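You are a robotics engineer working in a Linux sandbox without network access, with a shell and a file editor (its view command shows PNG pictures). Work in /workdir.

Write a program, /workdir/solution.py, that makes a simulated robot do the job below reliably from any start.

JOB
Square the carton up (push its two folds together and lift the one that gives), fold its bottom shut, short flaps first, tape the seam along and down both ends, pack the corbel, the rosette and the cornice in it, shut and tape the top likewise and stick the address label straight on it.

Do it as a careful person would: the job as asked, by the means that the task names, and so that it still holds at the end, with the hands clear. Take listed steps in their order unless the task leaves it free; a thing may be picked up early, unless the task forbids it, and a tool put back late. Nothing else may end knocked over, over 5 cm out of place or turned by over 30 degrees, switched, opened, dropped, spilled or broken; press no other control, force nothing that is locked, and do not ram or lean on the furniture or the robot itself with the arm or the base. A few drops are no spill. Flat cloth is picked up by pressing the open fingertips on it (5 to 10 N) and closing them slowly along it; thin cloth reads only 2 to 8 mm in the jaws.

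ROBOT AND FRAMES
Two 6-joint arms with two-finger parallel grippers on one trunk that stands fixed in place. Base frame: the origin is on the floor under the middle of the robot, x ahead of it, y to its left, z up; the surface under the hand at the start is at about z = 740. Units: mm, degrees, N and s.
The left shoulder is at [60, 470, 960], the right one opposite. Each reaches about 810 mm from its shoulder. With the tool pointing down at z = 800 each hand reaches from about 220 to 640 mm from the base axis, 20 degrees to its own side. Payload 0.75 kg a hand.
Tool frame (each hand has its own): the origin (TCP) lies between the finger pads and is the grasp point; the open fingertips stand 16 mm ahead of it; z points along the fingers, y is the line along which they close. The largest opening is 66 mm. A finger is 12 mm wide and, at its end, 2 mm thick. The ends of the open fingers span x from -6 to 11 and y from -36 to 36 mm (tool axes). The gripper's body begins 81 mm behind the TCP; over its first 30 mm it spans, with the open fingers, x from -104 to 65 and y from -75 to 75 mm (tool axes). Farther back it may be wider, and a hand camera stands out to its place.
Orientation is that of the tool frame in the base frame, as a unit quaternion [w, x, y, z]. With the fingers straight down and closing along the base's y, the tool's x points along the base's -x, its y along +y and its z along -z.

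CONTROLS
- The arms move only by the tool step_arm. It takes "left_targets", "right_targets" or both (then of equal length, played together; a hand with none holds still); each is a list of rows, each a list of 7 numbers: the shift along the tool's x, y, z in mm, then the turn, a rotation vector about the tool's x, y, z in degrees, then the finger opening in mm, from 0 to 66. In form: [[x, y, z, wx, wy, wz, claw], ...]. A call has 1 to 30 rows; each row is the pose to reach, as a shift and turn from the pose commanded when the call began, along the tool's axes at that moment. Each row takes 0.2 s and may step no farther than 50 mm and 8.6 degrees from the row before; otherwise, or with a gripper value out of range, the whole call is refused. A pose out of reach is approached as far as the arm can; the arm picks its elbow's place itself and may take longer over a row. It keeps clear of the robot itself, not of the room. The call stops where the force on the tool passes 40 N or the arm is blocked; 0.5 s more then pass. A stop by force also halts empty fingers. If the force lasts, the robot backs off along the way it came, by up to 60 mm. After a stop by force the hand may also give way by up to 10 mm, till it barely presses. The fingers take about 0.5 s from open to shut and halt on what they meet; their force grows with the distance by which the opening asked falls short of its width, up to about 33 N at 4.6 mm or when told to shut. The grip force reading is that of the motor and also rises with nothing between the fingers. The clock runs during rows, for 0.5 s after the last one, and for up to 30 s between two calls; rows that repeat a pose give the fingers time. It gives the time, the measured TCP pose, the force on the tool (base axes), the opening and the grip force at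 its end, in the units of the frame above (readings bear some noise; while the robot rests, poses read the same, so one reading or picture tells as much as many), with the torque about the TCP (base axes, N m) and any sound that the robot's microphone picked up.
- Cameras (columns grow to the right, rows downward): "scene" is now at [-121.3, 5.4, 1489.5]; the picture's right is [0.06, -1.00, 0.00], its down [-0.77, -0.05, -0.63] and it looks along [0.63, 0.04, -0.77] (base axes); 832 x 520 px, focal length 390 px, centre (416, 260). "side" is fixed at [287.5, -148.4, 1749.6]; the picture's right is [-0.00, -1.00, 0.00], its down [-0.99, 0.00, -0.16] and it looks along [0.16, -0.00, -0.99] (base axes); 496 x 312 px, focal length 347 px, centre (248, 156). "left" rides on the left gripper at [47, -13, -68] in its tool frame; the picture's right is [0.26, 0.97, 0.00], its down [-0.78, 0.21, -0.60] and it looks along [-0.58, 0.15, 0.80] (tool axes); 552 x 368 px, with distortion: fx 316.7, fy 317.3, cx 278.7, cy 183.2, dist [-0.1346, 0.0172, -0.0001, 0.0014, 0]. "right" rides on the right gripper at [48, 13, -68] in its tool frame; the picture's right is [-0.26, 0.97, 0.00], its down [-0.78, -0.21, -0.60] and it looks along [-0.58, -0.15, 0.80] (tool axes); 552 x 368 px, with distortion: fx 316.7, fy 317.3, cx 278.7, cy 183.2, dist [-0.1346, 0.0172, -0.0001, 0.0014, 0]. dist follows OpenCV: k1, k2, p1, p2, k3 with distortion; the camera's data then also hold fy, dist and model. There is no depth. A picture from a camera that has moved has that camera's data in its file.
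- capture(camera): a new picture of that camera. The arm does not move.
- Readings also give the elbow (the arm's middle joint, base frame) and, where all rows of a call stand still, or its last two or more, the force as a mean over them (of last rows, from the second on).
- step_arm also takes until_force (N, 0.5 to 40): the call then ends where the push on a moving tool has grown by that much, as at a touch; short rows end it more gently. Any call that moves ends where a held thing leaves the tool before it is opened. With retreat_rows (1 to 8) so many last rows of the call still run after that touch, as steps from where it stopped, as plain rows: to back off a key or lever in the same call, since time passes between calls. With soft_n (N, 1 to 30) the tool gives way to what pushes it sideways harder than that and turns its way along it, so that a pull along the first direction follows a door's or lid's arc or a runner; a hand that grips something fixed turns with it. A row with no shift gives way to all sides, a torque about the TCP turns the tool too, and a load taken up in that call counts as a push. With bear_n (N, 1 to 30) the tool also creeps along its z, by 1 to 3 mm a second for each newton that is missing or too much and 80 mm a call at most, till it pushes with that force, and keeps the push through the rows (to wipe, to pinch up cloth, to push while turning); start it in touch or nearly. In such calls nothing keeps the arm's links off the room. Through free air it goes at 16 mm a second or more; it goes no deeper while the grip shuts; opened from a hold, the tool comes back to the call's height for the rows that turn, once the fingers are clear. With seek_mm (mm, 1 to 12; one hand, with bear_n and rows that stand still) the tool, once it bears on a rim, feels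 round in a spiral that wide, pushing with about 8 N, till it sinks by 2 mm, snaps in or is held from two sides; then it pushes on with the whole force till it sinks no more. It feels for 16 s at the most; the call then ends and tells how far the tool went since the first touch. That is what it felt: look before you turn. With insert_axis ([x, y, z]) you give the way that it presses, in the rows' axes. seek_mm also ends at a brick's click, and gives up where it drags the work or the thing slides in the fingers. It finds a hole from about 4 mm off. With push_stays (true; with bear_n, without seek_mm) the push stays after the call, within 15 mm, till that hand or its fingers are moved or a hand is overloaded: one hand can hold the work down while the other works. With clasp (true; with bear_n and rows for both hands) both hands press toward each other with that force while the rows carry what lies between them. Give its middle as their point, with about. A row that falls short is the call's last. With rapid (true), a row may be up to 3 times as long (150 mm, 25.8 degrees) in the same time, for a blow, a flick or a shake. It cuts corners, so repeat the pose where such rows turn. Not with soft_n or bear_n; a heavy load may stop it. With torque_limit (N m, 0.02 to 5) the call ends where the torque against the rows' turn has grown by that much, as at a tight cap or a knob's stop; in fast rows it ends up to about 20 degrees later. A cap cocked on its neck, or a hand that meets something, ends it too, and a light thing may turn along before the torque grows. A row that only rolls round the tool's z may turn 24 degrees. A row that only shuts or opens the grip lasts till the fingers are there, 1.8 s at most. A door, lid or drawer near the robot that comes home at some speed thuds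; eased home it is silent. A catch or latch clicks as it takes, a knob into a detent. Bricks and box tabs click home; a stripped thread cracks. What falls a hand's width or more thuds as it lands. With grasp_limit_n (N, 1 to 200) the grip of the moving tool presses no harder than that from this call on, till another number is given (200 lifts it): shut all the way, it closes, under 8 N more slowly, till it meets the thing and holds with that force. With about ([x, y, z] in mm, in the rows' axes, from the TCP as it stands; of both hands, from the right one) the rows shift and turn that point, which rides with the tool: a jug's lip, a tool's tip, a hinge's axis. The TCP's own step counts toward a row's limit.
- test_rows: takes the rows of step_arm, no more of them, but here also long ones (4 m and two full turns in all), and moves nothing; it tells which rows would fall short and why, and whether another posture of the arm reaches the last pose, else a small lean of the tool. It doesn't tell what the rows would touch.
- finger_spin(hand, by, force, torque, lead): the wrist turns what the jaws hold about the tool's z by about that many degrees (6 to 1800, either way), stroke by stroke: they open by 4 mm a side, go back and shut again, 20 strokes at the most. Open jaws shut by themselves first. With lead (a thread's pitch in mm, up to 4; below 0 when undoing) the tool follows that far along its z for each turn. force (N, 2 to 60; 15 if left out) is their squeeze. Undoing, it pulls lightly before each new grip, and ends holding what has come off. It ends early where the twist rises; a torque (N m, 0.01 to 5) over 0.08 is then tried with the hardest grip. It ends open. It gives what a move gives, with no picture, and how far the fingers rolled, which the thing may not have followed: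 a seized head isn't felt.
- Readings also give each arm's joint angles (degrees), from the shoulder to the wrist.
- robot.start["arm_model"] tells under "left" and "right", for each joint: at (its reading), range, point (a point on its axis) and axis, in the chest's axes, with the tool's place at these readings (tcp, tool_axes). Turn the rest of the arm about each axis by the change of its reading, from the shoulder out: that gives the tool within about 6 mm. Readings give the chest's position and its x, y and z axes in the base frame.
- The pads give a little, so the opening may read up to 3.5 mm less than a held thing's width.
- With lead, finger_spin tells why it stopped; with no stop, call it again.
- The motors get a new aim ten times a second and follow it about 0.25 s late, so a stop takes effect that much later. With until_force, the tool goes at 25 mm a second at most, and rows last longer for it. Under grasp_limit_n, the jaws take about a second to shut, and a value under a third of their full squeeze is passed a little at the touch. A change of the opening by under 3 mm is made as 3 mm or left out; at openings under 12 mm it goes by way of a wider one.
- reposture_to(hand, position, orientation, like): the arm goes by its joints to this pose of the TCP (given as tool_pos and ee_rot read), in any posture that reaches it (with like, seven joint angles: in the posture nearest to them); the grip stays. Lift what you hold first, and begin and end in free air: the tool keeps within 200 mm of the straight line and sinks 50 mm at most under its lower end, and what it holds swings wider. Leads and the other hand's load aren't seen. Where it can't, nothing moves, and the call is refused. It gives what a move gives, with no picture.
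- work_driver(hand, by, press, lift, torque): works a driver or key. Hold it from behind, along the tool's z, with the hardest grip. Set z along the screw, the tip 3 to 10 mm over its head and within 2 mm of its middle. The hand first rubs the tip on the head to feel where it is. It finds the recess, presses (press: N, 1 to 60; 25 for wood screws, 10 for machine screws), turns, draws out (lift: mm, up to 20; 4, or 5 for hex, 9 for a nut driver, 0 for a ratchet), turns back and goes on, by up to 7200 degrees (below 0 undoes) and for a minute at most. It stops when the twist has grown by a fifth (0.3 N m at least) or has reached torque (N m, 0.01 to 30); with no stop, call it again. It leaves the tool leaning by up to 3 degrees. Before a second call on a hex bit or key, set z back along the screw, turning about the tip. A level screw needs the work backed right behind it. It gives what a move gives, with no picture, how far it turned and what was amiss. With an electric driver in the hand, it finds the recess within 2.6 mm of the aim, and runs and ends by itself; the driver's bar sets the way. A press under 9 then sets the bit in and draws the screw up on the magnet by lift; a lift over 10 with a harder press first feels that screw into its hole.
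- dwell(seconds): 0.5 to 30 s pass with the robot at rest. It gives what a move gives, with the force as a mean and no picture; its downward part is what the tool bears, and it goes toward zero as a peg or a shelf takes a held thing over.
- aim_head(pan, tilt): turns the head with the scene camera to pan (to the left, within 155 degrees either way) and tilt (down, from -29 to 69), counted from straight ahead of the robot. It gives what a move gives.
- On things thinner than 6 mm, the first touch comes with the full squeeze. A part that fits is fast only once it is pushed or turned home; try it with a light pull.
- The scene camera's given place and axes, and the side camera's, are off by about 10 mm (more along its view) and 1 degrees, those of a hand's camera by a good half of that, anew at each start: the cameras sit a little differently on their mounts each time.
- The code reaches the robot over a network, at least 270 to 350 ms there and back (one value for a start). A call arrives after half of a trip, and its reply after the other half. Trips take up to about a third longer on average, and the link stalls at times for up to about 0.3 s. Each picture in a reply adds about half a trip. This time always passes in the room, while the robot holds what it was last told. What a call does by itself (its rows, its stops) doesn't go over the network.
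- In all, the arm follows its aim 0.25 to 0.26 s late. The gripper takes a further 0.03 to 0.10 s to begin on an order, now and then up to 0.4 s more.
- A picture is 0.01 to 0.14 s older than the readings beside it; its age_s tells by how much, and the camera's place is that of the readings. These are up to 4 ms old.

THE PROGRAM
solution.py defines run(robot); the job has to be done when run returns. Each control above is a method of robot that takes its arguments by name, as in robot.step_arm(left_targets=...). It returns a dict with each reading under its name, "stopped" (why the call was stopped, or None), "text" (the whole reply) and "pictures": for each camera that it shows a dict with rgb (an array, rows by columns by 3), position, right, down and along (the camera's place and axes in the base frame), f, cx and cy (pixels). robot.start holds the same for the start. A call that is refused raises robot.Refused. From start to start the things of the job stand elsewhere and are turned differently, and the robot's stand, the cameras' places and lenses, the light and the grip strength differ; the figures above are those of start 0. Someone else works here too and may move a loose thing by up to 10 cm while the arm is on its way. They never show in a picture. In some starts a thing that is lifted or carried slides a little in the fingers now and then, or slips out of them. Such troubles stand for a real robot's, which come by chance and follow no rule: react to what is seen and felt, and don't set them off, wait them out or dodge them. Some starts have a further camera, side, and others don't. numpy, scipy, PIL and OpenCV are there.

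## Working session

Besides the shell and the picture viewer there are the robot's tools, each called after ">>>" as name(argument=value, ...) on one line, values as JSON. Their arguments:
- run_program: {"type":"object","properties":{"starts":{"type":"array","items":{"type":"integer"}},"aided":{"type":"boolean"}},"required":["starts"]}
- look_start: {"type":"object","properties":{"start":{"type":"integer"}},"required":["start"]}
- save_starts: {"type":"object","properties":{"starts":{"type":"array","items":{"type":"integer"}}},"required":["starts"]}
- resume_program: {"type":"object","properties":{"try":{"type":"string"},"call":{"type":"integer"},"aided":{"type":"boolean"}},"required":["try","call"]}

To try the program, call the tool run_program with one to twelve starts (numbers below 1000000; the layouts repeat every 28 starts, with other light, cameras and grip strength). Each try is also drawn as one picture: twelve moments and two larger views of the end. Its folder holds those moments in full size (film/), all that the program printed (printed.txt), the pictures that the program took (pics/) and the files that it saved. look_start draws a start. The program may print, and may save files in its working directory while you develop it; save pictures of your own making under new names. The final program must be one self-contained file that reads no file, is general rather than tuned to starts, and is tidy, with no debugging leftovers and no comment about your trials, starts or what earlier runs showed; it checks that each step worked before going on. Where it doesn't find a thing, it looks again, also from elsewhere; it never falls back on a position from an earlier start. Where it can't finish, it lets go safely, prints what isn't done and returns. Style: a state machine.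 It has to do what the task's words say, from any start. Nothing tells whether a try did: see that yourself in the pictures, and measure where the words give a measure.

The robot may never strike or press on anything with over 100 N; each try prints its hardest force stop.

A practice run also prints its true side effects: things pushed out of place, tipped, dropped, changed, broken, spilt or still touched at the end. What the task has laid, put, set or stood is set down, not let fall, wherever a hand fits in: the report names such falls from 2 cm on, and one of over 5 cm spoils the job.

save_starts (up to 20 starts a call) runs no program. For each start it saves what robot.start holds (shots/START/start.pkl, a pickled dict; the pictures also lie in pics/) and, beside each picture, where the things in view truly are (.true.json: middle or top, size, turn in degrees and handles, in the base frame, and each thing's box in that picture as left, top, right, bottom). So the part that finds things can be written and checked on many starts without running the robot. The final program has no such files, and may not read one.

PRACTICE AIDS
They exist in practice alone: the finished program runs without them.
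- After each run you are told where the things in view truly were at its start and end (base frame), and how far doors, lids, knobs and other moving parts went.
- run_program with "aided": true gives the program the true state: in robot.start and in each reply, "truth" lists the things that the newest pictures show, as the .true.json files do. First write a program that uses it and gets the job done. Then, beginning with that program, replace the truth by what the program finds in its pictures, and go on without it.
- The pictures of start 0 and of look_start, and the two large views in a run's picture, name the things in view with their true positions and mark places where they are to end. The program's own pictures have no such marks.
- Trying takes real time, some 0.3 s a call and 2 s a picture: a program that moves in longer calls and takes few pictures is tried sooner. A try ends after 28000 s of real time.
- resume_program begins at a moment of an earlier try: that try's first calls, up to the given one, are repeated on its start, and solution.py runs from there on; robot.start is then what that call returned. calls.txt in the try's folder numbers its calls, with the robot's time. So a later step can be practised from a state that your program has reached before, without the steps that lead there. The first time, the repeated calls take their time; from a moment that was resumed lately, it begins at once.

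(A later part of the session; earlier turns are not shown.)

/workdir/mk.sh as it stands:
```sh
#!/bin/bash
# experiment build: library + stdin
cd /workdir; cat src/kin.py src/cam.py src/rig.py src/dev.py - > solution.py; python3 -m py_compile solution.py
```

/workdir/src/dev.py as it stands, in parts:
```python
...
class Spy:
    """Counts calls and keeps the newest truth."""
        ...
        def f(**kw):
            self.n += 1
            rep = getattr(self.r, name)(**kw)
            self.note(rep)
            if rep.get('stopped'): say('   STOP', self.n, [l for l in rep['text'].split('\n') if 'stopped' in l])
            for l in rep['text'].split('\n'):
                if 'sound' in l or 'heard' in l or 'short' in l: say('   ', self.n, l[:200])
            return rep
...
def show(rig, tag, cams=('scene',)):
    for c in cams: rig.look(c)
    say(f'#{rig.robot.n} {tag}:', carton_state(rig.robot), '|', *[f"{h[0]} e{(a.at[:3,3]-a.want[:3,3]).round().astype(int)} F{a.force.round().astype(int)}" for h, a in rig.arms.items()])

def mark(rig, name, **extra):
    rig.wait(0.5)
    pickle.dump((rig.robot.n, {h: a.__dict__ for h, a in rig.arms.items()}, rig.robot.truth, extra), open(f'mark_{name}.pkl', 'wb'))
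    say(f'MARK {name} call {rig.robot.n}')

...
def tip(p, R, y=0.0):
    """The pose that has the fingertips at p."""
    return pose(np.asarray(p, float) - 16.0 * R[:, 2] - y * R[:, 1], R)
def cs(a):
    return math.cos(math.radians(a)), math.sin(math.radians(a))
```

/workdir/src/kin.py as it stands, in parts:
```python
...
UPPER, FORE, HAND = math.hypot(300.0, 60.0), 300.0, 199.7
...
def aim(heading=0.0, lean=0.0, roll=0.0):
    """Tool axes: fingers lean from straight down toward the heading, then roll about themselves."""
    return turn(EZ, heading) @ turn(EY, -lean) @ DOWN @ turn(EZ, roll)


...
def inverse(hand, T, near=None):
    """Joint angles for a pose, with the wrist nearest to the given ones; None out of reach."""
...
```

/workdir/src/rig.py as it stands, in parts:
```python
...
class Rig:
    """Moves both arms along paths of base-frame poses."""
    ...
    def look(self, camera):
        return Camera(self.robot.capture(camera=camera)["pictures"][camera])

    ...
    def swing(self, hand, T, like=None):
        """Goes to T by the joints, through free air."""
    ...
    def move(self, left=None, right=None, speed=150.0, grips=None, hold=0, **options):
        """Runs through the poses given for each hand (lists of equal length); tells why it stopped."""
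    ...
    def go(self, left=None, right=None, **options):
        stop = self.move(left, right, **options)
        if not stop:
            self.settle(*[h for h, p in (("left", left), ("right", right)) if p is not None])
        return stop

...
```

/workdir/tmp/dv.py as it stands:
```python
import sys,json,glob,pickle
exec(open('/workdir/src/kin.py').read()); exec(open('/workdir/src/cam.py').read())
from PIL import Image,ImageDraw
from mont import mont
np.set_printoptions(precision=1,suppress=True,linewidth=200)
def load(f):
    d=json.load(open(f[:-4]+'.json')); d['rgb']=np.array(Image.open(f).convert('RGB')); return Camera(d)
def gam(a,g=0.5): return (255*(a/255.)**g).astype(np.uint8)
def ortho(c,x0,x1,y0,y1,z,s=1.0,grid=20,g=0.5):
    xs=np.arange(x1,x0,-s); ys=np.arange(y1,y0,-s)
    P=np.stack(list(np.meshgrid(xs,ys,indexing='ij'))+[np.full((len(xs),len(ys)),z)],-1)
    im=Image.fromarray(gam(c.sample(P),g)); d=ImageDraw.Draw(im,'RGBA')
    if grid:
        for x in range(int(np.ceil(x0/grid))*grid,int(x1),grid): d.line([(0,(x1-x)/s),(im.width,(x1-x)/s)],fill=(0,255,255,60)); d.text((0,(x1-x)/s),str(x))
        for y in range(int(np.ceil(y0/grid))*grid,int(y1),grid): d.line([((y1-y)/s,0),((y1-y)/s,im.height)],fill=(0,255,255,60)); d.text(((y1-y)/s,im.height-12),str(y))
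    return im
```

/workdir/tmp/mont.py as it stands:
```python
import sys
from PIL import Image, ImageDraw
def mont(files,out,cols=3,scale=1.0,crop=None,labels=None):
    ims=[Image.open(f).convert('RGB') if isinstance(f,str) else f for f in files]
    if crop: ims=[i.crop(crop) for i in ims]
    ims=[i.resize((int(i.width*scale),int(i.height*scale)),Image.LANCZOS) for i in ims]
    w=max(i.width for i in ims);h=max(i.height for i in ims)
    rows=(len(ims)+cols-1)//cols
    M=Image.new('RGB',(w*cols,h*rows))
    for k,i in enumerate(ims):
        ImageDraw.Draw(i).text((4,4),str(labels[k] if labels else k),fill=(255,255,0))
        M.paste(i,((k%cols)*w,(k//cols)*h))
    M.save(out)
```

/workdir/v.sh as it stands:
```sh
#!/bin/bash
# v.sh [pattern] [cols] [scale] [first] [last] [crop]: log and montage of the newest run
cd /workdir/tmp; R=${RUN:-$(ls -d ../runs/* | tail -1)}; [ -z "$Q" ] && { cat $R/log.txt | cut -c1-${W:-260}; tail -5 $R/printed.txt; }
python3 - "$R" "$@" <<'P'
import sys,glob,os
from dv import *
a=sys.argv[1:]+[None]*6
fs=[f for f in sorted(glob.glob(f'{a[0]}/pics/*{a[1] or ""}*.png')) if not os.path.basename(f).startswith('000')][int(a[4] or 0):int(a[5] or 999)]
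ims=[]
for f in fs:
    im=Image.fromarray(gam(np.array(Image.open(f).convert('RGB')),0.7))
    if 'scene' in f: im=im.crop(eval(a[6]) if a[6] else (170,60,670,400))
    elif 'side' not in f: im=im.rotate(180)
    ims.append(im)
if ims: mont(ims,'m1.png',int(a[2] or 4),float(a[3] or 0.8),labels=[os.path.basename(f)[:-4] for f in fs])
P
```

```bash
cd /workdir; ./v.sh "" 4 0.75 2 18
```

```text
[[-1.  -0.   0. ]
 [ 0.   0.9  0.5]
 [-0.   0.5 -0.9]] [[-1.   0.   0. ]
 [-0.   0.7 -0.7]
 [-0.  -0.7 -0.7]]
#13 down: c[] yNone tNone? L=2 B=178 b[0 - -0 0 ] t[0 - 0? 0 ]  | l e[2 0 8] F[-6  6  5] r e[3 0 3] F[-8 -2 10]
#15 slid: c[] yNone tNone? L=2 B=178 b[0 - -0 0 ] t[0 - -0 0 ]  | l e[ 3 -1  8] F[-6  5  5] r e[ 3 -2  3] F[-7 -3  5]
#23 slid: c[449, -70, 742] y-93.0 t0 L=2 B=178 R=2 b[0 0 -0 0 ] t[0 0 -0? 0 ]  | l e[ 3 -1  8] F[-4  3  3] r e[ 0 -1  4] F[-13  -4  16]
MARK down call 24
#28 in: c[450, -64, 743] y-93.0 t1 L=2 B=178 R=2 b[0 0? 0 0 ] t[0 0 0 0 ]  | l e[3 1 7] F[-8  6  5] r e[  9 -13   3] F[-5 -6  9]
#30 a10: c[448, -64, 748] y-95.0 t4 L=2 B=178 R=2 b[0 0? 0 0 ] t[0 0 0 0 ]  | l e[4 0 7] F[-6  6  5] r e[-2 -3 -3] F[ 8  0 -8]
#32 a20: c[448, -64, 755] y-95.0 t7 L=2 B=178 R=2 b[0 0? 0 0 ] t[0 0 0 0 ]  | l e[4 0 7] F[-6  5  5] r e[-1 -8 -4] F[ 2 -3 -7]
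#34 a30: c[450, -62, 765] y-94.0 t13 L=2 B=178 R=2 b[0 0? 0 0 ] t[0 0 0 0 ]  | l e[5 1 7] F[-4  6  3] r e[ 2 -4  0] F[ 1 -1 -7]
#36 a45: c[451, -59, 777] y-94.0 t19 L=2 B=178 R=2 b[0 0? 0 0 ] t[0 0 0 0 ]  | l e[5 1 7] F[-5  5  4] r e[ 2 -2 -2] F[ 0 -1 -7]
#38 a60: c[452, -55, 787] y-93.0 t26 L=2 B=178 R=2 b[0 0 0 0 ] t[0 0 0? 0 ]  | l e[5 0 7] F[-2  4  4] r e[ 2 -1 -1] F[ 2 -1 -6]
#40 a75: c[459, -47, 794] y-92.0 t30 L=2 B=178 R=2 b[0 0 0 0 ] t[0 0 0? 0 ]  | l e[10  5  7] F[-3  6  5] r e[ 16 -19   4] F[ -7 -12   4]
#42 a88: c[469, -38, 796] y-91.0 t31 L=2 B=178 R=2 b[0 0 0 0 ] t[0 0 0? 0 ]  | l e[18 13  7] F[-2 10  6] r e[ 34 -43   9] F[ -5 -20  12]
MARK up call 43
#45 : c[470, -37, 796] y-91.0 t31 L=2 B=178 R=2? b[0 0 0 0 ] t[0 0? 0 0 ]  | l e[19 14  7] F[-3 12  7] r e[ 35 -43   9] F[ -5 -20  10]
```

View /workdir/tmp/m1.png

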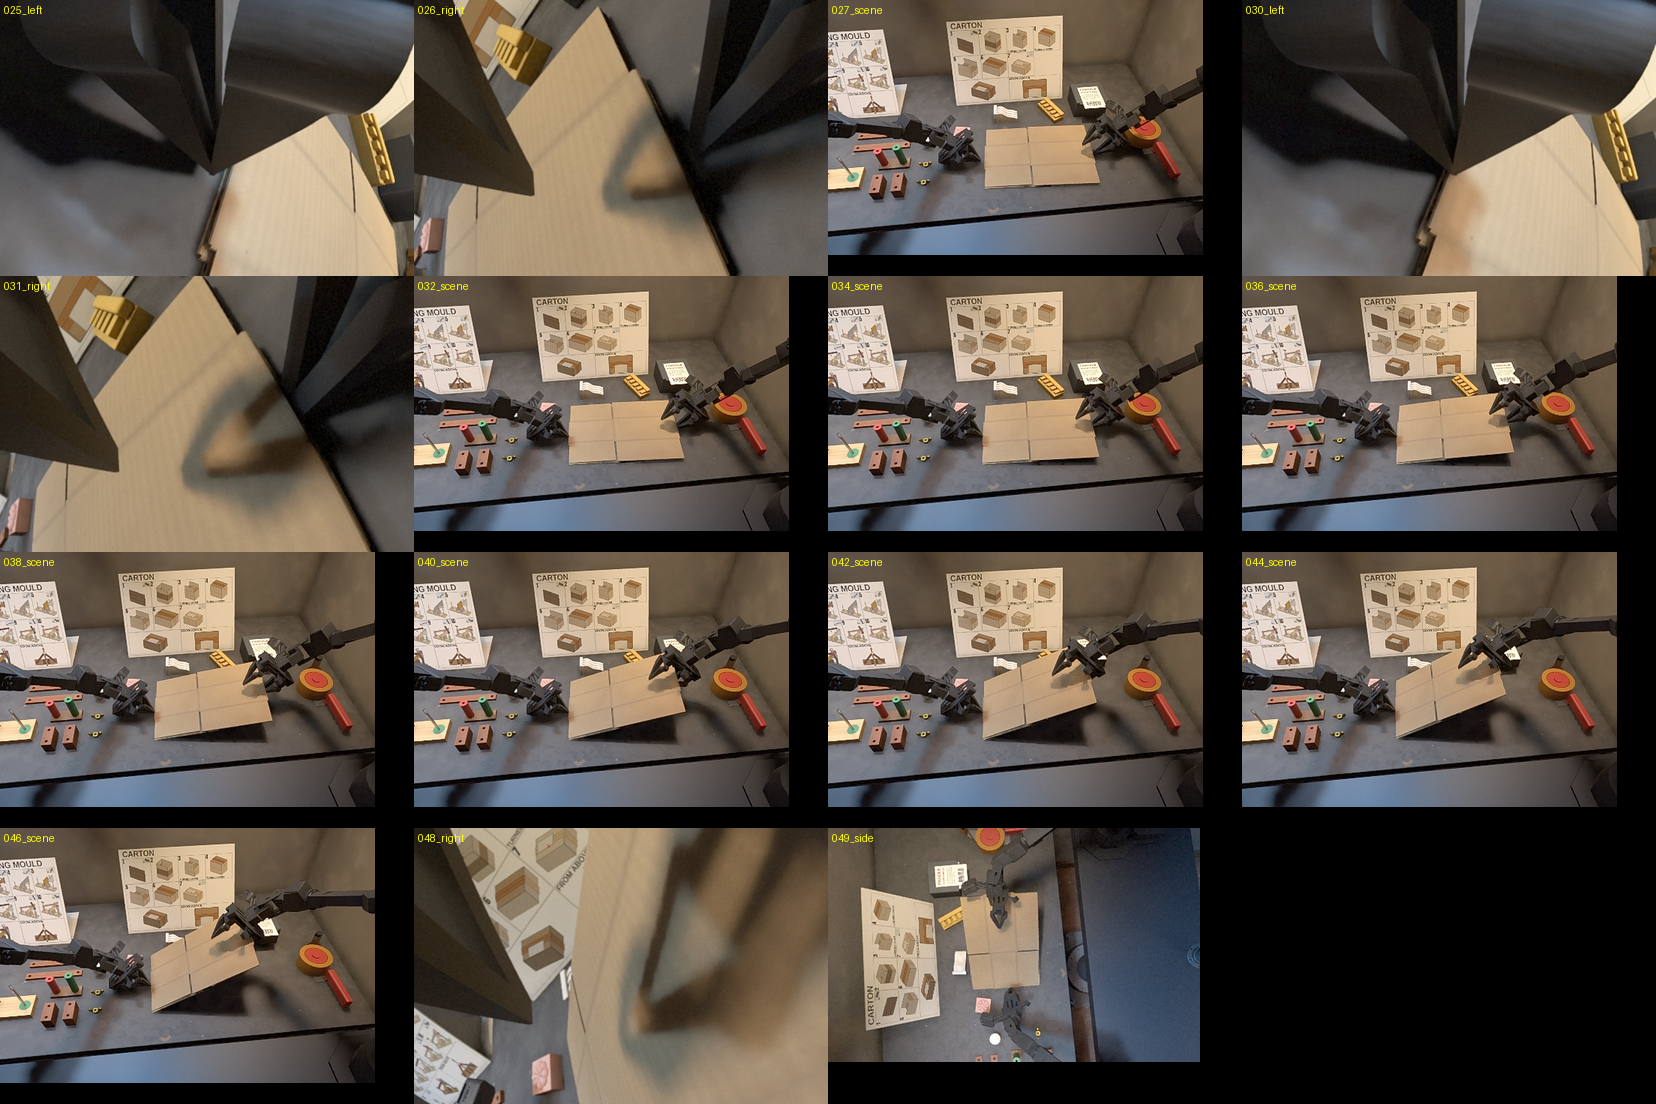

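```bash
cd /workdir
./mk.sh <<'E'
def run(robot):
    rig=Rig(Spy(robot)); L,R=rig.left,rig.right
    X=440
    RL=aim(-90,45,-90); R0=aim(90,8)
    def rr(lean): return aim(90,lean,90)
    def rt(y,z,lean,o=66): return tip([X,y,z],rr(lean),-o/2)
    rig.swing('left',tip([X,80,930],RL)); rig.swing('right',tip([X,-415,930],R0))
    rig.robot.aim_head(pan=-5,tilt=50)
    rig.go(tip([X,55,800],RL),tip([X,-415,800],R0),grips={'left':0,'right':55})
    rig.go(tip([X,55,752],RL),tip([X,-415,750],R0)); 
    rig.move(tip([X,46,743],RL),tip([X,-415,742],R0),speed=40); show(rig,'down')
    rig.move(right=tip([X,-326,743],R0),speed=60); show(rig,'slid',('right','scene'))
    rig.move(right=tip([X,-312,744],R0),speed=20); show(rig,'in')
    H=-168
    for a in (5,10,20,30,45,60,75,88):
        c,s=cs(a)
        rig.move(right=tip([X,H-150*c+max(6-a/5,-6),742+150*s-a/10],aim(90,8+a/8)),speed=40); show(rig,f'a{a}')
    rig.move(right=[tip([X,H-150*cs(a)[0]-8,742+150*cs(a)[1]-a/10],aim(90,8+a/8)) for a in (75,60,45,30)],speed=80); 
    rig.move(right=tip([X,H-170,830],R0));show(rig,'rel')
    mark(rig,'sprung')
    rig.move(right=rt(H-170,830,45),grips={'right':66});
    rig.go(right=rt(H-110,790,45))
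    for a,d in ((40,25),(55,30),(70,33),(80,33),(88,33)):
        c,s=cs(a)
        rig.move(right=rt(H-150*c+d*1.414*c,740+150*s-d*1.414*s+4,45),speed=40); show(rig,f'v{a}')
    mark(rig,'up')
E
```

```text
(no output)
```

>>> run_program(starts=[15], aided=true)

```text
start 15: the program ran to its end; ended at 70 s after 54 calls; force stops 0; side effects: sample carton left is still touched; picture: runs/011_start15/film.png
truly, at the start (base frame, mm): corbel middle [631.0, -51.0, 765.0], turned -94.0 degrees; carton inside top [398.0, -140.0, 818.0], turned -90.0 degrees; rosette middle [560.0, 111.0, 751.0], turned -10.0 degrees; cornice middle [644.0, -221.0, 757.0], turned -154.0 degrees; address label middle [635.0, -365.0, 815.0], turned -90.0 degrees; mould stock middle [485.0, 760.0, 811.0], turned -90.0 degrees; mould slipper middle [405.0, 560.0, 800.0], turned -90.0 degrees; zinc cornice profile middle [485.0, 820.0, 794.0], turned -90.0 degrees; carton back bottom flap middle [354.0, -290.0, 751.0], turned to 0.0 degrees (shut 90.0, open 0.0); carton back wall middle [440.0, -290.0, 751.0], turned to 178.0 degrees (shut 90.0, open 0.0); packing piece middle [420.0, 880.0, 805.0], turned -90.0 degrees; carton back top flap middle [526.0, -290.0, 751.0], turned to 0.0 degrees (shut 90.0, open 0.0); red tape gun middle [449.0, -521.0, 769.0], turned 2.0 degrees; carton front bottom flap middle [354.0, -140.0, 742.0], turned to 0.0 degrees (shut 90.0, open 0.0); red pillar middle [455.0, 360.0, 784.0], turned -90.0 degrees; carton left bottom flap middle [358.0, -110.0, 748.0], turned to 0.0 degrees (shut 90.0, open 0.0)
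truly, at the end (base frame, mm): corbel middle [631.0, -51.0, 765.0], turned -94.0 degrees; carton inside top [402.0, -51.0, 818.0], turned -91.0 degrees; rosette middle [560.0, 111.0, 751.0], turned -10.0 degrees; cornice middle [644.0, -221.0, 757.0], turned -154.0 degrees; address label middle [635.0, -365.0, 815.0], turned -90.0 degrees; carton left wall middle [445.0, -22.0, 748.0], turned to 2.0 degrees (shut 90.0, open 0.0); carton left bottom flap middle [362.0, -20.0, 748.0], turned to 0.0 degrees (shut 90.0, open 0.0); carton left top flap middle [527.0, -23.0, 748.0], turned to 0.0 degrees (shut 90.0, open 0.0); carton front bottom flap middle [358.0, -51.0, 742.0], turned to 0.0 degrees (shut 90.0, open 0.0); carton front top flap middle [531.0, -53.0, 742.0], turned to 0.0 degrees (shut 90.0, open 0.0); carton back wall middle [442.0, -202.0, 751.0], turned to 178.0 degrees (shut 90.0, open 0.0); carton back bottom flap middle [356.0, -200.0, 751.0], turned to 0.0 degrees (shut 90.0, open 0.0); carton back top flap middle [529.0, -203.0, 751.0], turned to 0.0 degrees (shut 90.0, open 0.0); brass wing nut middle [440.0, 228.0, 750.0], turned -90.0 degrees; brass wing nut middle [370.0, 228.0, 750.0], turned -90.0 degrees; push knob middle [525.0, 230.0, 763.0], turned -90.0 degrees
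truly, parts that move: carton back bottom flap turns from 90 (shut) to 0 (open) degrees: 0 at the start, 0 to 0 on the way, 0 at the end; carton back wall turns from 90 (shut) to 0 (open) degrees: 178 at the start, 178 to 178 on the way, 178 at the end; carton back top flap turns from 90 (shut) to 0 (open) degrees: 0 at the start, 0 to 0 on the way, 0 at the end; carton front bottom flap turns from 90 (shut) to 0 (open) degrees: 0 at the start, 0 to 0 on the way, 0 at the end; carton left bottom flap turns from 90 (shut) to 0 (open) degrees: 0 at the start, 0 to 0 on the way, 0 at the end; carton left wall turns from 90 (shut) to 0 (open) degrees: 2 at the start, 2 to 2 on the way, 2 at the end; carton left top flap turns from 90 (shut) to 0 (open) degrees: 0 at the start, 0 to 0 on the way, 0 at the end; carton front top flap turns from 90 (shut) to 0 (open) degrees: 0 at the start, 0 to 0 on the way, 0 at the end
```

```bash
cd /workdir; ./v.sh "" 5 0.7 1 18 "(280,120,680,380)"
```

```text
#13 down: c[] yNone tNone? L=2 B=178 b[0 - 0? 0 ] t[0 - 0 0 ]  | l e[ 2 -1  8] F[-8  6  4] r e[-2  3  0] F[2 0 3]
#16 slid: c[] yNone tNone? L=2 B=178 R=2 b[0 -0 0 0 ] t[0 -0 0 0 ]  | l e[ 2 -1  8] F[-6  6  5] r e[-1  0  2] F[-7 -2  3]
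#18 in: c[] yNone tNone? L=2 B=178 R=2 b[0 -0 0 0 ] t[0 -0 0 0 ]  | l e[ 2 -1  8] F[-6  4  5] r e[0 0 3] F[-7 -3  3]
#20 a5: c[] yNone tNone? L=2 B=178 R=2 b[0 -0 0 0 ] t[0 -0 0 0 ]  | l e[ 2 -2  8] F[-4  4  4] r e[-1  2  0] F[ 8  3 -6]
#22 a10: c[] yNone tNone? L=2 B=178 R=2 b[0 -0 0 0 ] t[0 -0 0 0 ]  | l e[ 3 -2  8] F[-3  4  4] r e[-1  2  0] F[ 5  2 -7]
#24 a20: c[] yNone tNone? L=2 B=178 R=2 b[0 -0 0 0 ] t[0 -0 0 0 ]  | l e[ 3 -2  8] F[-4  3  3] r e[-1  0  0] F[ 1  1 -6]
#26 a30: c[] yNone tNone? L=2 B=178 R=2 b[0 -0 0 0 ] t[0 -0 0 0 ]  | l e[ 3 -2  8] F[-3  3  3] r e[-2  2  0] F[ 2  1 -6]
#28 a45: c[] yNone tNone? L=2 B=178 R=2 b[0 -0 0 0 ] t[0 -0 0 0 ]  | l e[ 3 -2  8] F[-3  2  3] r e[-1  3  0] F[ 3  1 -6]
#30 a60: c[] yNone tNone? L=2 B=178 R=2 b[0 -0 0 0 ] t[0 -0 0 0 ]  | l e[ 3 -2  8] F[-3  3  2] r e[-2  1  0] F[ 2  1 -7]
#32 a75: c[] yNone tNone? L=2 B=178 R=2 b[0 -0 0 0 ] t[0 -0? 0 0 ]  | l e[ 3 -2  7] F[-2  2  3] r e[-2  3  2] F[-9 -3 -2]
#34 a88: c[] yNone tNone? L=2 B=178 R=2 b[0 -0 0 0 ] t[0 -0? 0 0 ]  | l e[ 3 -2  7] F[-2  2  3] r e[-1  0  3] F[-8 -4  0]
#37 rel: c[] yNone tNone? L=2 B=178 R=2 b[0 -0 0 0 ] t[0 -0 0 0? ]  | l e[ 3 -2  7] F[-1  1  2] r e[-4  2 -2] F[ 7  2 -5]
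MARK sprung call 38
#45 v40: c[] yNone tNone? L=2 B=178 R=2 b[0 -0 0 0 ] t[0 -0 0 0 ]  | l e[ 3 -2  7] F[-1  1  1] r e[-1  0  1] F[ 1  0 -6]
#47 v55: c[] yNone tNone? L=2 B=178 R=2 b[0 -0 0 0 ] t[0 -0 0 0 ]  | l e[ 3 -2  7] F[-1  1  2] r e[-1 -1  0] F[ 1 -1 -5]
#49 v70: c[] yNone tNone? L=2 B=178 R=2 b[0 -0 0 0 ] t[0 -0 0 0 ]  | l e[ 3 -2  7] F[0 0 2] r e[ 1 -2  2] F[ 0 -1 -4]
#51 v80: c[] yNone tNone? L=2 B=178 R=2 b[0 -0 0 0 ] t[0 -0 0 0 ]  | l e[ 3 -2  7] F[-1  1  2] r e[ 2 -1  5] F[-7 -4  2]
#53 v88: c[] yNone tNone? L=2 B=178 R=2 b[0 -0 0 0 ] t[0 -0? 0 0 ]  | l e[ 3 -2  7] F[0 1 2] r e[2 0 3] F[-7 -4  2]
MARK up call 54
```

```bash
cd /workdir/tmp; python3 -c "
from dv import *
p='../runs/011_start15/'
fs=sorted(glob.glob(p+'pics/*.png'))[4:]
print([f[-13:] for f in fs][:5])
ims=[Image.fromarray(gam(load(fs[k]).rgb,.6)).crop((300,180,460,300)).resize((640,480),Image.LANCZOS) for k in (0,3)]
ims+=[Image.fromarray(gam(load('../runs/010_start15/pics/'+f).rgb,.5)).rotate(180).crop((180,120,420,300)).resize((640,480),Image.LANCZOS) for f in ('025_left.png','030_left.png')]
mont(ims,'m1.png',2,.8)
"
```

```text
['016_scene.png', '018_right.png', '019_scene.png', '021_scene.png', '023_scene.png']
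```

View /workdir/tmp/m1.png

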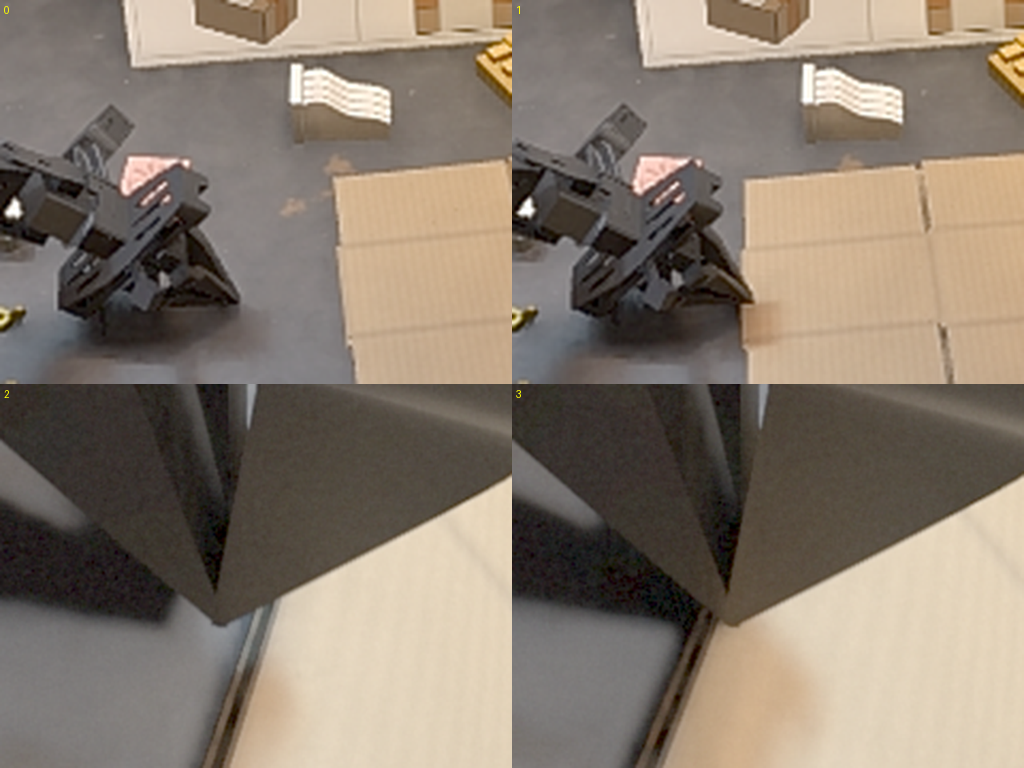

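```bash
cd /workdir; cat >> src/dev.py <<'E'
JLOG = []
_send = Rig.send
def send_logged(self, rows, options):
    stop = _send(self, rows, options)
    for h in rows:
        a = self.arms[h]
        JLOG.append(dict(n=self.robot.n, h=h, qw=a.q_want.copy(), qc=inverse(h, a.told, a.q), q=inverse(h, a.at, a.q), play=a.play.copy(), bias=a.bias.copy(), F=a.force, e=a.at[:3,3]-a.want[:3,3], stop=stop, t=self.clock, load=a.load))
    pickle.dump(JLOG, open('jlog.pkl', 'wb'))
    return stop
Rig.send = send_logged
E
./mk.sh <<'E'
def run(robot):
    rig=Rig(Spy(robot)); L,R=rig.left,rig.right
    X=440
    RL=aim(-90,45,-90); R0=aim(90,8)
    rig.swing('left',tip([X,80,930],RL)); rig.swing('right',tip([X,-415,930],R0))
    rig.go(tip([X,55,830],RL),tip([X,-415,830],R0),grips={'left':0,'right':55})
    for z in (820,810,800,810,820,810,800,780,770,760,755,750,745,740,735,730):
        rig.move(tip([X,55,z],RL),tip([X,-415,z],R0),speed=40)
        if z in (760,745,730): rig.look('left')
E
cat > tmp/jl.py <<'E'
import sys,pickle,glob,numpy as np
np.set_printoptions(precision=1,suppress=True,linewidth=200)
J=pickle.load(open(sorted(glob.glob('/workdir/runs/*'))[-1]+'/jlog.pkl','rb'))
for h in sys.argv[1:]:
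  for j in J:
    if j['h']==h: print(j['n'],h[0],'e',j['e'],'q-qw',j['q']-j['qw'],'q-qc',(j['q']-j['qc'])[1:5],'play',j['play'][1:3],'bias',j['bias'][1:3],'F',j['F'].round())
E
```

```text
(no output)
```

>>> run_program(starts=[15], aided=true)

```text
start 15: the program ran to its end; ended at 31 s after 25 calls; force stops 0; side effects: none; picture: runs/012_start15/film.png
truly, at the start (base frame, mm): corbel middle [631.0, -51.0, 765.0], turned -94.0 degrees; carton inside top [398.0, -140.0, 818.0], turned -90.0 degrees; rosette middle [560.0, 111.0, 751.0], turned -10.0 degrees; cornice middle [644.0, -221.0, 757.0], turned -154.0 degrees; address label middle [635.0, -365.0, 815.0], turned -90.0 degrees; mould stock middle [485.0, 760.0, 811.0], turned -90.0 degrees; mould slipper middle [405.0, 560.0, 800.0], turned -90.0 degrees; zinc cornice profile middle [485.0, 820.0, 794.0], turned -90.0 degrees; carton back bottom flap middle [354.0, -290.0, 751.0], turned to 0.0 degrees (shut 90.0, open 0.0); carton back wall middle [440.0, -290.0, 751.0], turned to 178.0 degrees (shut 90.0, open 0.0); packing piece middle [420.0, 880.0, 805.0], turned -90.0 degrees; carton back top flap middle [526.0, -290.0, 751.0], turned to 0.0 degrees (shut 90.0, open 0.0); red tape gun middle [449.0, -521.0, 769.0], turned 2.0 degrees; carton front bottom flap middle [354.0, -140.0, 742.0], turned to 0.0 degrees (shut 90.0, open 0.0); red pillar middle [455.0, 360.0, 784.0], turned -90.0 degrees; carton left bottom flap middle [358.0, -110.0, 748.0], turned to 0.0 degrees (shut 90.0, open 0.0)
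truly, at the end (base frame, mm): carton middle [440.0, -140.0, 742.0], turned -90.0 degrees; corbel middle [631.0, -51.0, 765.0], turned -94.0 degrees; carton inside top [398.0, -140.0, 818.0], turned -90.0 degrees; rosette middle [560.0, 111.0, 751.0], turned -10.0 degrees; cornice middle [644.0, -221.0, 757.0], turned -154.0 degrees; address label middle [635.0, -365.0, 815.0], turned -90.0 degrees; carton right wall middle [440.0, -320.0, 744.0], turned to 2.0 degrees (shut 90.0, open 0.0); red tape gun middle [449.0, -521.0, 769.0], turned 2.0 degrees; carton back wall middle [440.0, -290.0, 751.0], turned to 178.0 degrees (shut 90.0, open 0.0); carton back bottom flap middle [354.0, -290.0, 751.0], turned to 0.0 degrees (shut 90.0, open 0.0); carton back top flap middle [526.0, -290.0, 751.0], turned to 0.0 degrees (shut 90.0, open 0.0); brass wing nut middle [440.0, 228.0, 750.0], turned -90.0 degrees; carton left wall middle [440.0, -110.0, 748.0], turned to 2.0 degrees (shut 90.0, open 0.0); brass wing nut middle [370.0, 228.0, 750.0], turned -90.0 degrees; push knob middle [525.0, 230.0, 763.0], turned -90.0 degrees; carton left top flap middle [522.0, -110.0, 748.0], turned to 0.0 degrees (shut 90.0, open 0.0)
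truly, parts that move: carton back bottom flap turns from 90 (shut) to 0 (open) degrees: 0 at the start, 0 to 0 on the way, 0 at the end; carton back wall turns from 90 (shut) to 0 (open) degrees: 178 at the start, 178 to 178 on the way, 178 at the end; carton back top flap turns from 90 (shut) to 0 (open) degrees: 0 at the start, 0 to 0 on the way, 0 at the end; carton front bottom flap turns from 90 (shut) to 0 (open) degrees: 0 at the start, 0 to 0 on the way, 0 at the end; carton left bottom flap turns from 90 (shut) to 0 (open) degrees: 0 at the start, 0 to 0 on the way, 0 at the end; carton left wall turns from 90 (shut) to 0 (open) degrees: 2 at the start, 2 to 2 on the way, 2 at the end; carton left top flap turns from 90 (shut) to 0 (open) degrees: 0 at the start, 0 to 0 on the way, 0 at the end; carton front top flap turns from 90 (shut) to 0 (open) degrees: 0 at the start, 0 to 0 on the way, 0 at the end
```

```bash
cd /workdir; python3 tmp/jl.py left right | cut -c1-150; Q=1 ./v.sh left 3 1
```

```text
3 l e [-1.4  1.7  1.3] q-qw [-0.  -0.5  0.7  0.3 -0.2 -0.3] q-qc [-0.1  1.7 -0.2  0. ] play [ 1. -1.] bias [0. 0.] F [-7.  6.  3.]
4 l e [ 0.8 -0.7  0.5] q-qw [-0.   0.1 -0.3  0.1  0.2 -0.1] q-qc [ 0.1  1.3  0.1 -0.1] play [ 1. -1.] bias [ 0.5 -0.7] F [-9.  6.  2.]
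7 l e [ 1.4 -1.2  0.8] q-qw [-0.   0.2 -0.6 -0.1  0.3  0.3] q-qc [ 0.2  0.7 -0.5  0.5] play [ 1.  -0.4] bias [ 0.5 -0.7] F [-8.  6.  2.]
8 l e [ 1.6 -1.1 -0.4] q-qw [-0.   0.3 -0.6 -0.2  0.1  0.5] q-qc [ 0.3  0.6 -0.6  0.3] play [ 1.  -0.2] bias [ 0.5 -0.7] F [-6.  5.  3.]
9 l e [ 1.9 -1.2 -0.2] q-qw [-0.   0.4 -0.6 -0.1  0.2  0.4] q-qc [ 0.3  0.6 -0.5  0.4] play [ 1.  -0.3] bias [ 0.5 -0.7] F [-5.  5.  4.]
10 l e [-0.1 -0.3 -8.1] q-qw [ 0.   1.2 -0.7 -0.3  0.2  0.4] q-qc [ 2.3  0.5 -0.2 -0.2] play [-1.  -0.2] bias [ 0.5 -0.7] F [ 0. -1. -5.]
11 l e [ 0.9 -0.4 -6.2] q-qw [-0.   1.1 -0.8 -0.4  0.3  0.5] q-qc [ 2.1  0.5 -0.2 -0.2] play [-1.  -0.4] bias [ 0.5 -0.7] F [ 3. -2. -6.]
12 l e [ 2.7 -2.6 -0.2] q-qw [ 0.   0.5 -0.8  0.4  0.  -0.3] q-qc [ 0.5  0.4 -0.   0.2] play [ 1.  -0.2] bias [ 0.5 -0.7] F [-2.  2.  4.]
13 l e [ 2.9 -2.5  1.4] q-qw [ 0.   0.3 -0.7  0.2  0.  -0.2] q-qc [ 0.3  0.5 -0.1  0.2] play [ 1.  -0.3] bias [ 0.5 -0.7] F [-2.  2.  4.]
14 l e [ 2.7 -2.5  1.5] q-qw [ 0.   0.3 -1.  -0.6  0.3  0.8] q-qc [ 0.3  0.5 -1.   0.5] play [ 1. -1.] bias [ 0.5 -0.7] F [-7.  5.  4.]
15 l e [ 2.1 -2.3  0.5] q-qw [ 0.   0.4 -1.  -0.5  0.4  0.7] q-qc [ 0.4  0.6 -0.9  0.5] play [ 1. -1.] bias [ 0.5 -0.7] F [-7.  6.  5.]
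16 l e [ 2.8 -2.7  0.1] q-qw [ 0.   0.6 -1.2 -0.6  0.3  0.9] q-qc [ 0.5  0.4 -1.   0.5] play [ 1. -1.] bias [ 0.5 -0.7] F [-8.  5.  4.]
18 l e [ 3.5 -3.4 -0. ] q-qw [ 0.1  0.7 -1.4 -0.7  0.2  1. ] q-qc [ 0.6  0.2 -1.   0.4] play [ 1. -1.] bias [ 0.5 -0.7] F [-7.  6.  5.]
19 l e [ 3.2 -3.3  0.1] q-qw [ 0.   0.6 -1.4 -0.7  0.4  1. ] q-qc [ 0.6  0.2 -1.   0.5] play [ 1. -1.] bias [ 0.5 -0.7] F [-7.  5.  5.]
20 l e [ 3.  -2.6 -0.4] q-qw [ 0.   0.6 -1.2 -0.7  0.2  0.9] q-qc [ 0.5  0.4 -1.   0.3] play [ 1. -1.] bias [ 0.5 -0.7] F [-7.  5.  6.]
22 l e [ 3.4 -3.5  2.1] q-qw [ 0.   0.4 -1.2 -0.6  0.3  1.1] q-qc [ 0.3  0.3 -1.   0.5] play [ 1. -1.] bias [ 0.5 -0.7] F [-9.  8.  9.]
23 l e [ 4.3 -4.4  6.9] q-qw [ 0.  -0.2 -1.  -0.   0.4  0.6] q-qc [-0.2  0.6 -0.4  0.5] play [ 1. -1.] bias [ 0.5 -0.7] F [-11.  10.  14.]
24 l e [ 5.1 -5.1 12. ] q-qw [ 0.  -0.8 -0.9 -0.2  0.5  1. ] q-qc [-0.8  0.7 -0.6  0.6] play [ 1. -1.] bias [ 0.5 -0.7] F [-11.  11.  18.]
3 r e [-0.6  0.4  0.3] q-qw [ 0.1  0.1 -0.2 -0.2  0.5  0.5] q-qc [ 0.2 -0.5 -0.5  0.8] play [1. 1.] bias [0. 0.] F [ 1. -0.  5.]
5 r e [-1.   0.5 -2.7] q-qw [ 0.1  0.3  0.1 -0.  -0.1  0.2] q-qc [ 1.5 -0.3 -0.3  0.3] play [-0.7  1. ] bias [-0.1  0.1] F [ 5.  0. -3.]
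6 r e [-0.2  0.5  0.4] q-qw [ 0.1 -0.1  0.  -0.1  0.1 -0.1] q-qc [ 1.4  0.6 -0.4 -0. ] play [-0.7 -0.7] bias [-0.4  0.1] F [ 3.  0. -4.]
7 r e [ 0.  -0.3  1.2] q-qw [-0.  -0.4  0.4  0.1 -0.5 -0.5] q-qc [ 0.1  0.  -0.2 -0.1] play [1. 1.] bias [-0.4  0.1] F [2. 0. 4.]
8 r e [-0.5 -0.5  0.5] q-qw [-0.1 -0.4  0.6  0.1 -0.7 -0.6] q-qc [ 0.1  0.2 -0.2 -0.3] play [1. 1.] bias [-0.4  0.1] F [0. 0. 5.]
9 r e [-1.9 -0.7 -0. ] q-qw [-0.  -0.5  0.9  0.  -0.8 -0.6] q-qc [ 0.1  0.5 -0.3 -0.4] play [1. 1.] bias [-0.4  0.1] F [-1.  0.  2.]
10 r e [-0.5  0.2  1.1] q-qw [-0.  -0.1 -0.1  0.1  0.4 -0.3] q-qc [1.5 0.6 0.2 0.2] play [-1.  -0.9] bias [-0.4  0.1] F [ 0.  0. -6.]
11 r e [-0.3 -1.1  0.9] q-qw [-0.  -0.3  0.3 -0.3 -0.3 -0.3] q-qc [ 1.3  1.  -0.1 -0.4] play [-1. -1.] bias [-0.4  0.1] F [ 2.  1. -7.]
12 r e [-1.4 -1.7  1.6] q-qw [-0.1 -0.6  0.6 -0.4 -0.4 -0.3] q-qc [-0.1  0.2 -0.5  0.1] play [1. 1.] bias [-0.4  0.1] F [ 1. -1.  4.]
13 r e [-1.6 -0.1  1.6] q-qw [-0.  -0.6  0.6  0.2 -0.3 -0.4] q-qc [-0.   0.2 -0.1  0.1] play [1. 1.] bias [-0.4  0.1] F [1. 1. 4.]
14 r e [-1.2 -1.   1.6] q-qw [-0.2 -0.6  0.6  0.3 -0.4 -0.6] q-qc [-0.   0.2  0.   0. ] play [1. 1.] bias [-0.4  0.1] F [ 2. -1.  4.]
15 r e [-1.9 -0.7  1. ] q-qw [-0.2 -0.6  0.8  0.4 -0.6 -0.5] q-qc [-0.   0.4  0.1 -0.2] play [1. 1.] bias [-0.4  0.1] F [3. 0. 4.]
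16 r e [-1.7 -0.9  0.6] q-qw [-0.2 -0.5  0.8  0.4 -0.7 -0.5] q-qc [ 0.1  0.4  0.1 -0.2] play [1. 1.] bias [-0.4  0.1] F [ 2. -0.  4.]
18 r e [-2.2 -1.   0.5] q-qw [-0.2 -0.4  0.8  0.4 -0.5 -0.5] q-qc [ 0.1  0.4  0.1 -0.1] play [1. 1.] bias [-0.4  0.1] F [ 1. -1.  4.]
19 r e [-2.1 -0.9  0.4] q-qw [-0.2 -0.5  0.9  0.5 -0.8 -0.5] q-qc [ 0.1  0.5  0.2 -0.3] play [1. 1.] bias [-0.4  0.1] F [ 3. -0.  4.]
20 r e [-3.  -0.9  0.1] q-qw [-0.2 -0.5  1.   0.5 -0.7 -0.7] q-qc [ 0.1  0.5  0.2 -0.3] play [1. 1.] bias [-0.4  0.1] F [1. 0. 4.]
22 r e [-3.3 -0.9  1.8] q-qw [-0.2 -0.7  1.   0.5 -0.5 -0.6] q-qc [-0.2  0.7  0.2 -0. ] play [1.  0.9] bias [-0.4  0.1] F [-3. -0. 11.]
23 r e [-2.6 -1.2  6.6] q-qw [-0.4 -1.4  1.   0.6  0.2 -0.6] q-qc [-0.9  0.7  0.3  0.6] play [1.  0.8] bias [-0.4  0.1] F [-11.  -2.  24.]
24 r e [-2.1 -1.4 11.4] q-qw [-0.4 -2.2  1.   0.3  0.8 -0. ] q-qc [-1.6  0.8  0.   1.2] play [1.  0.6] bias [-0.4  0.1] F [-16.  -3.  35.]
```

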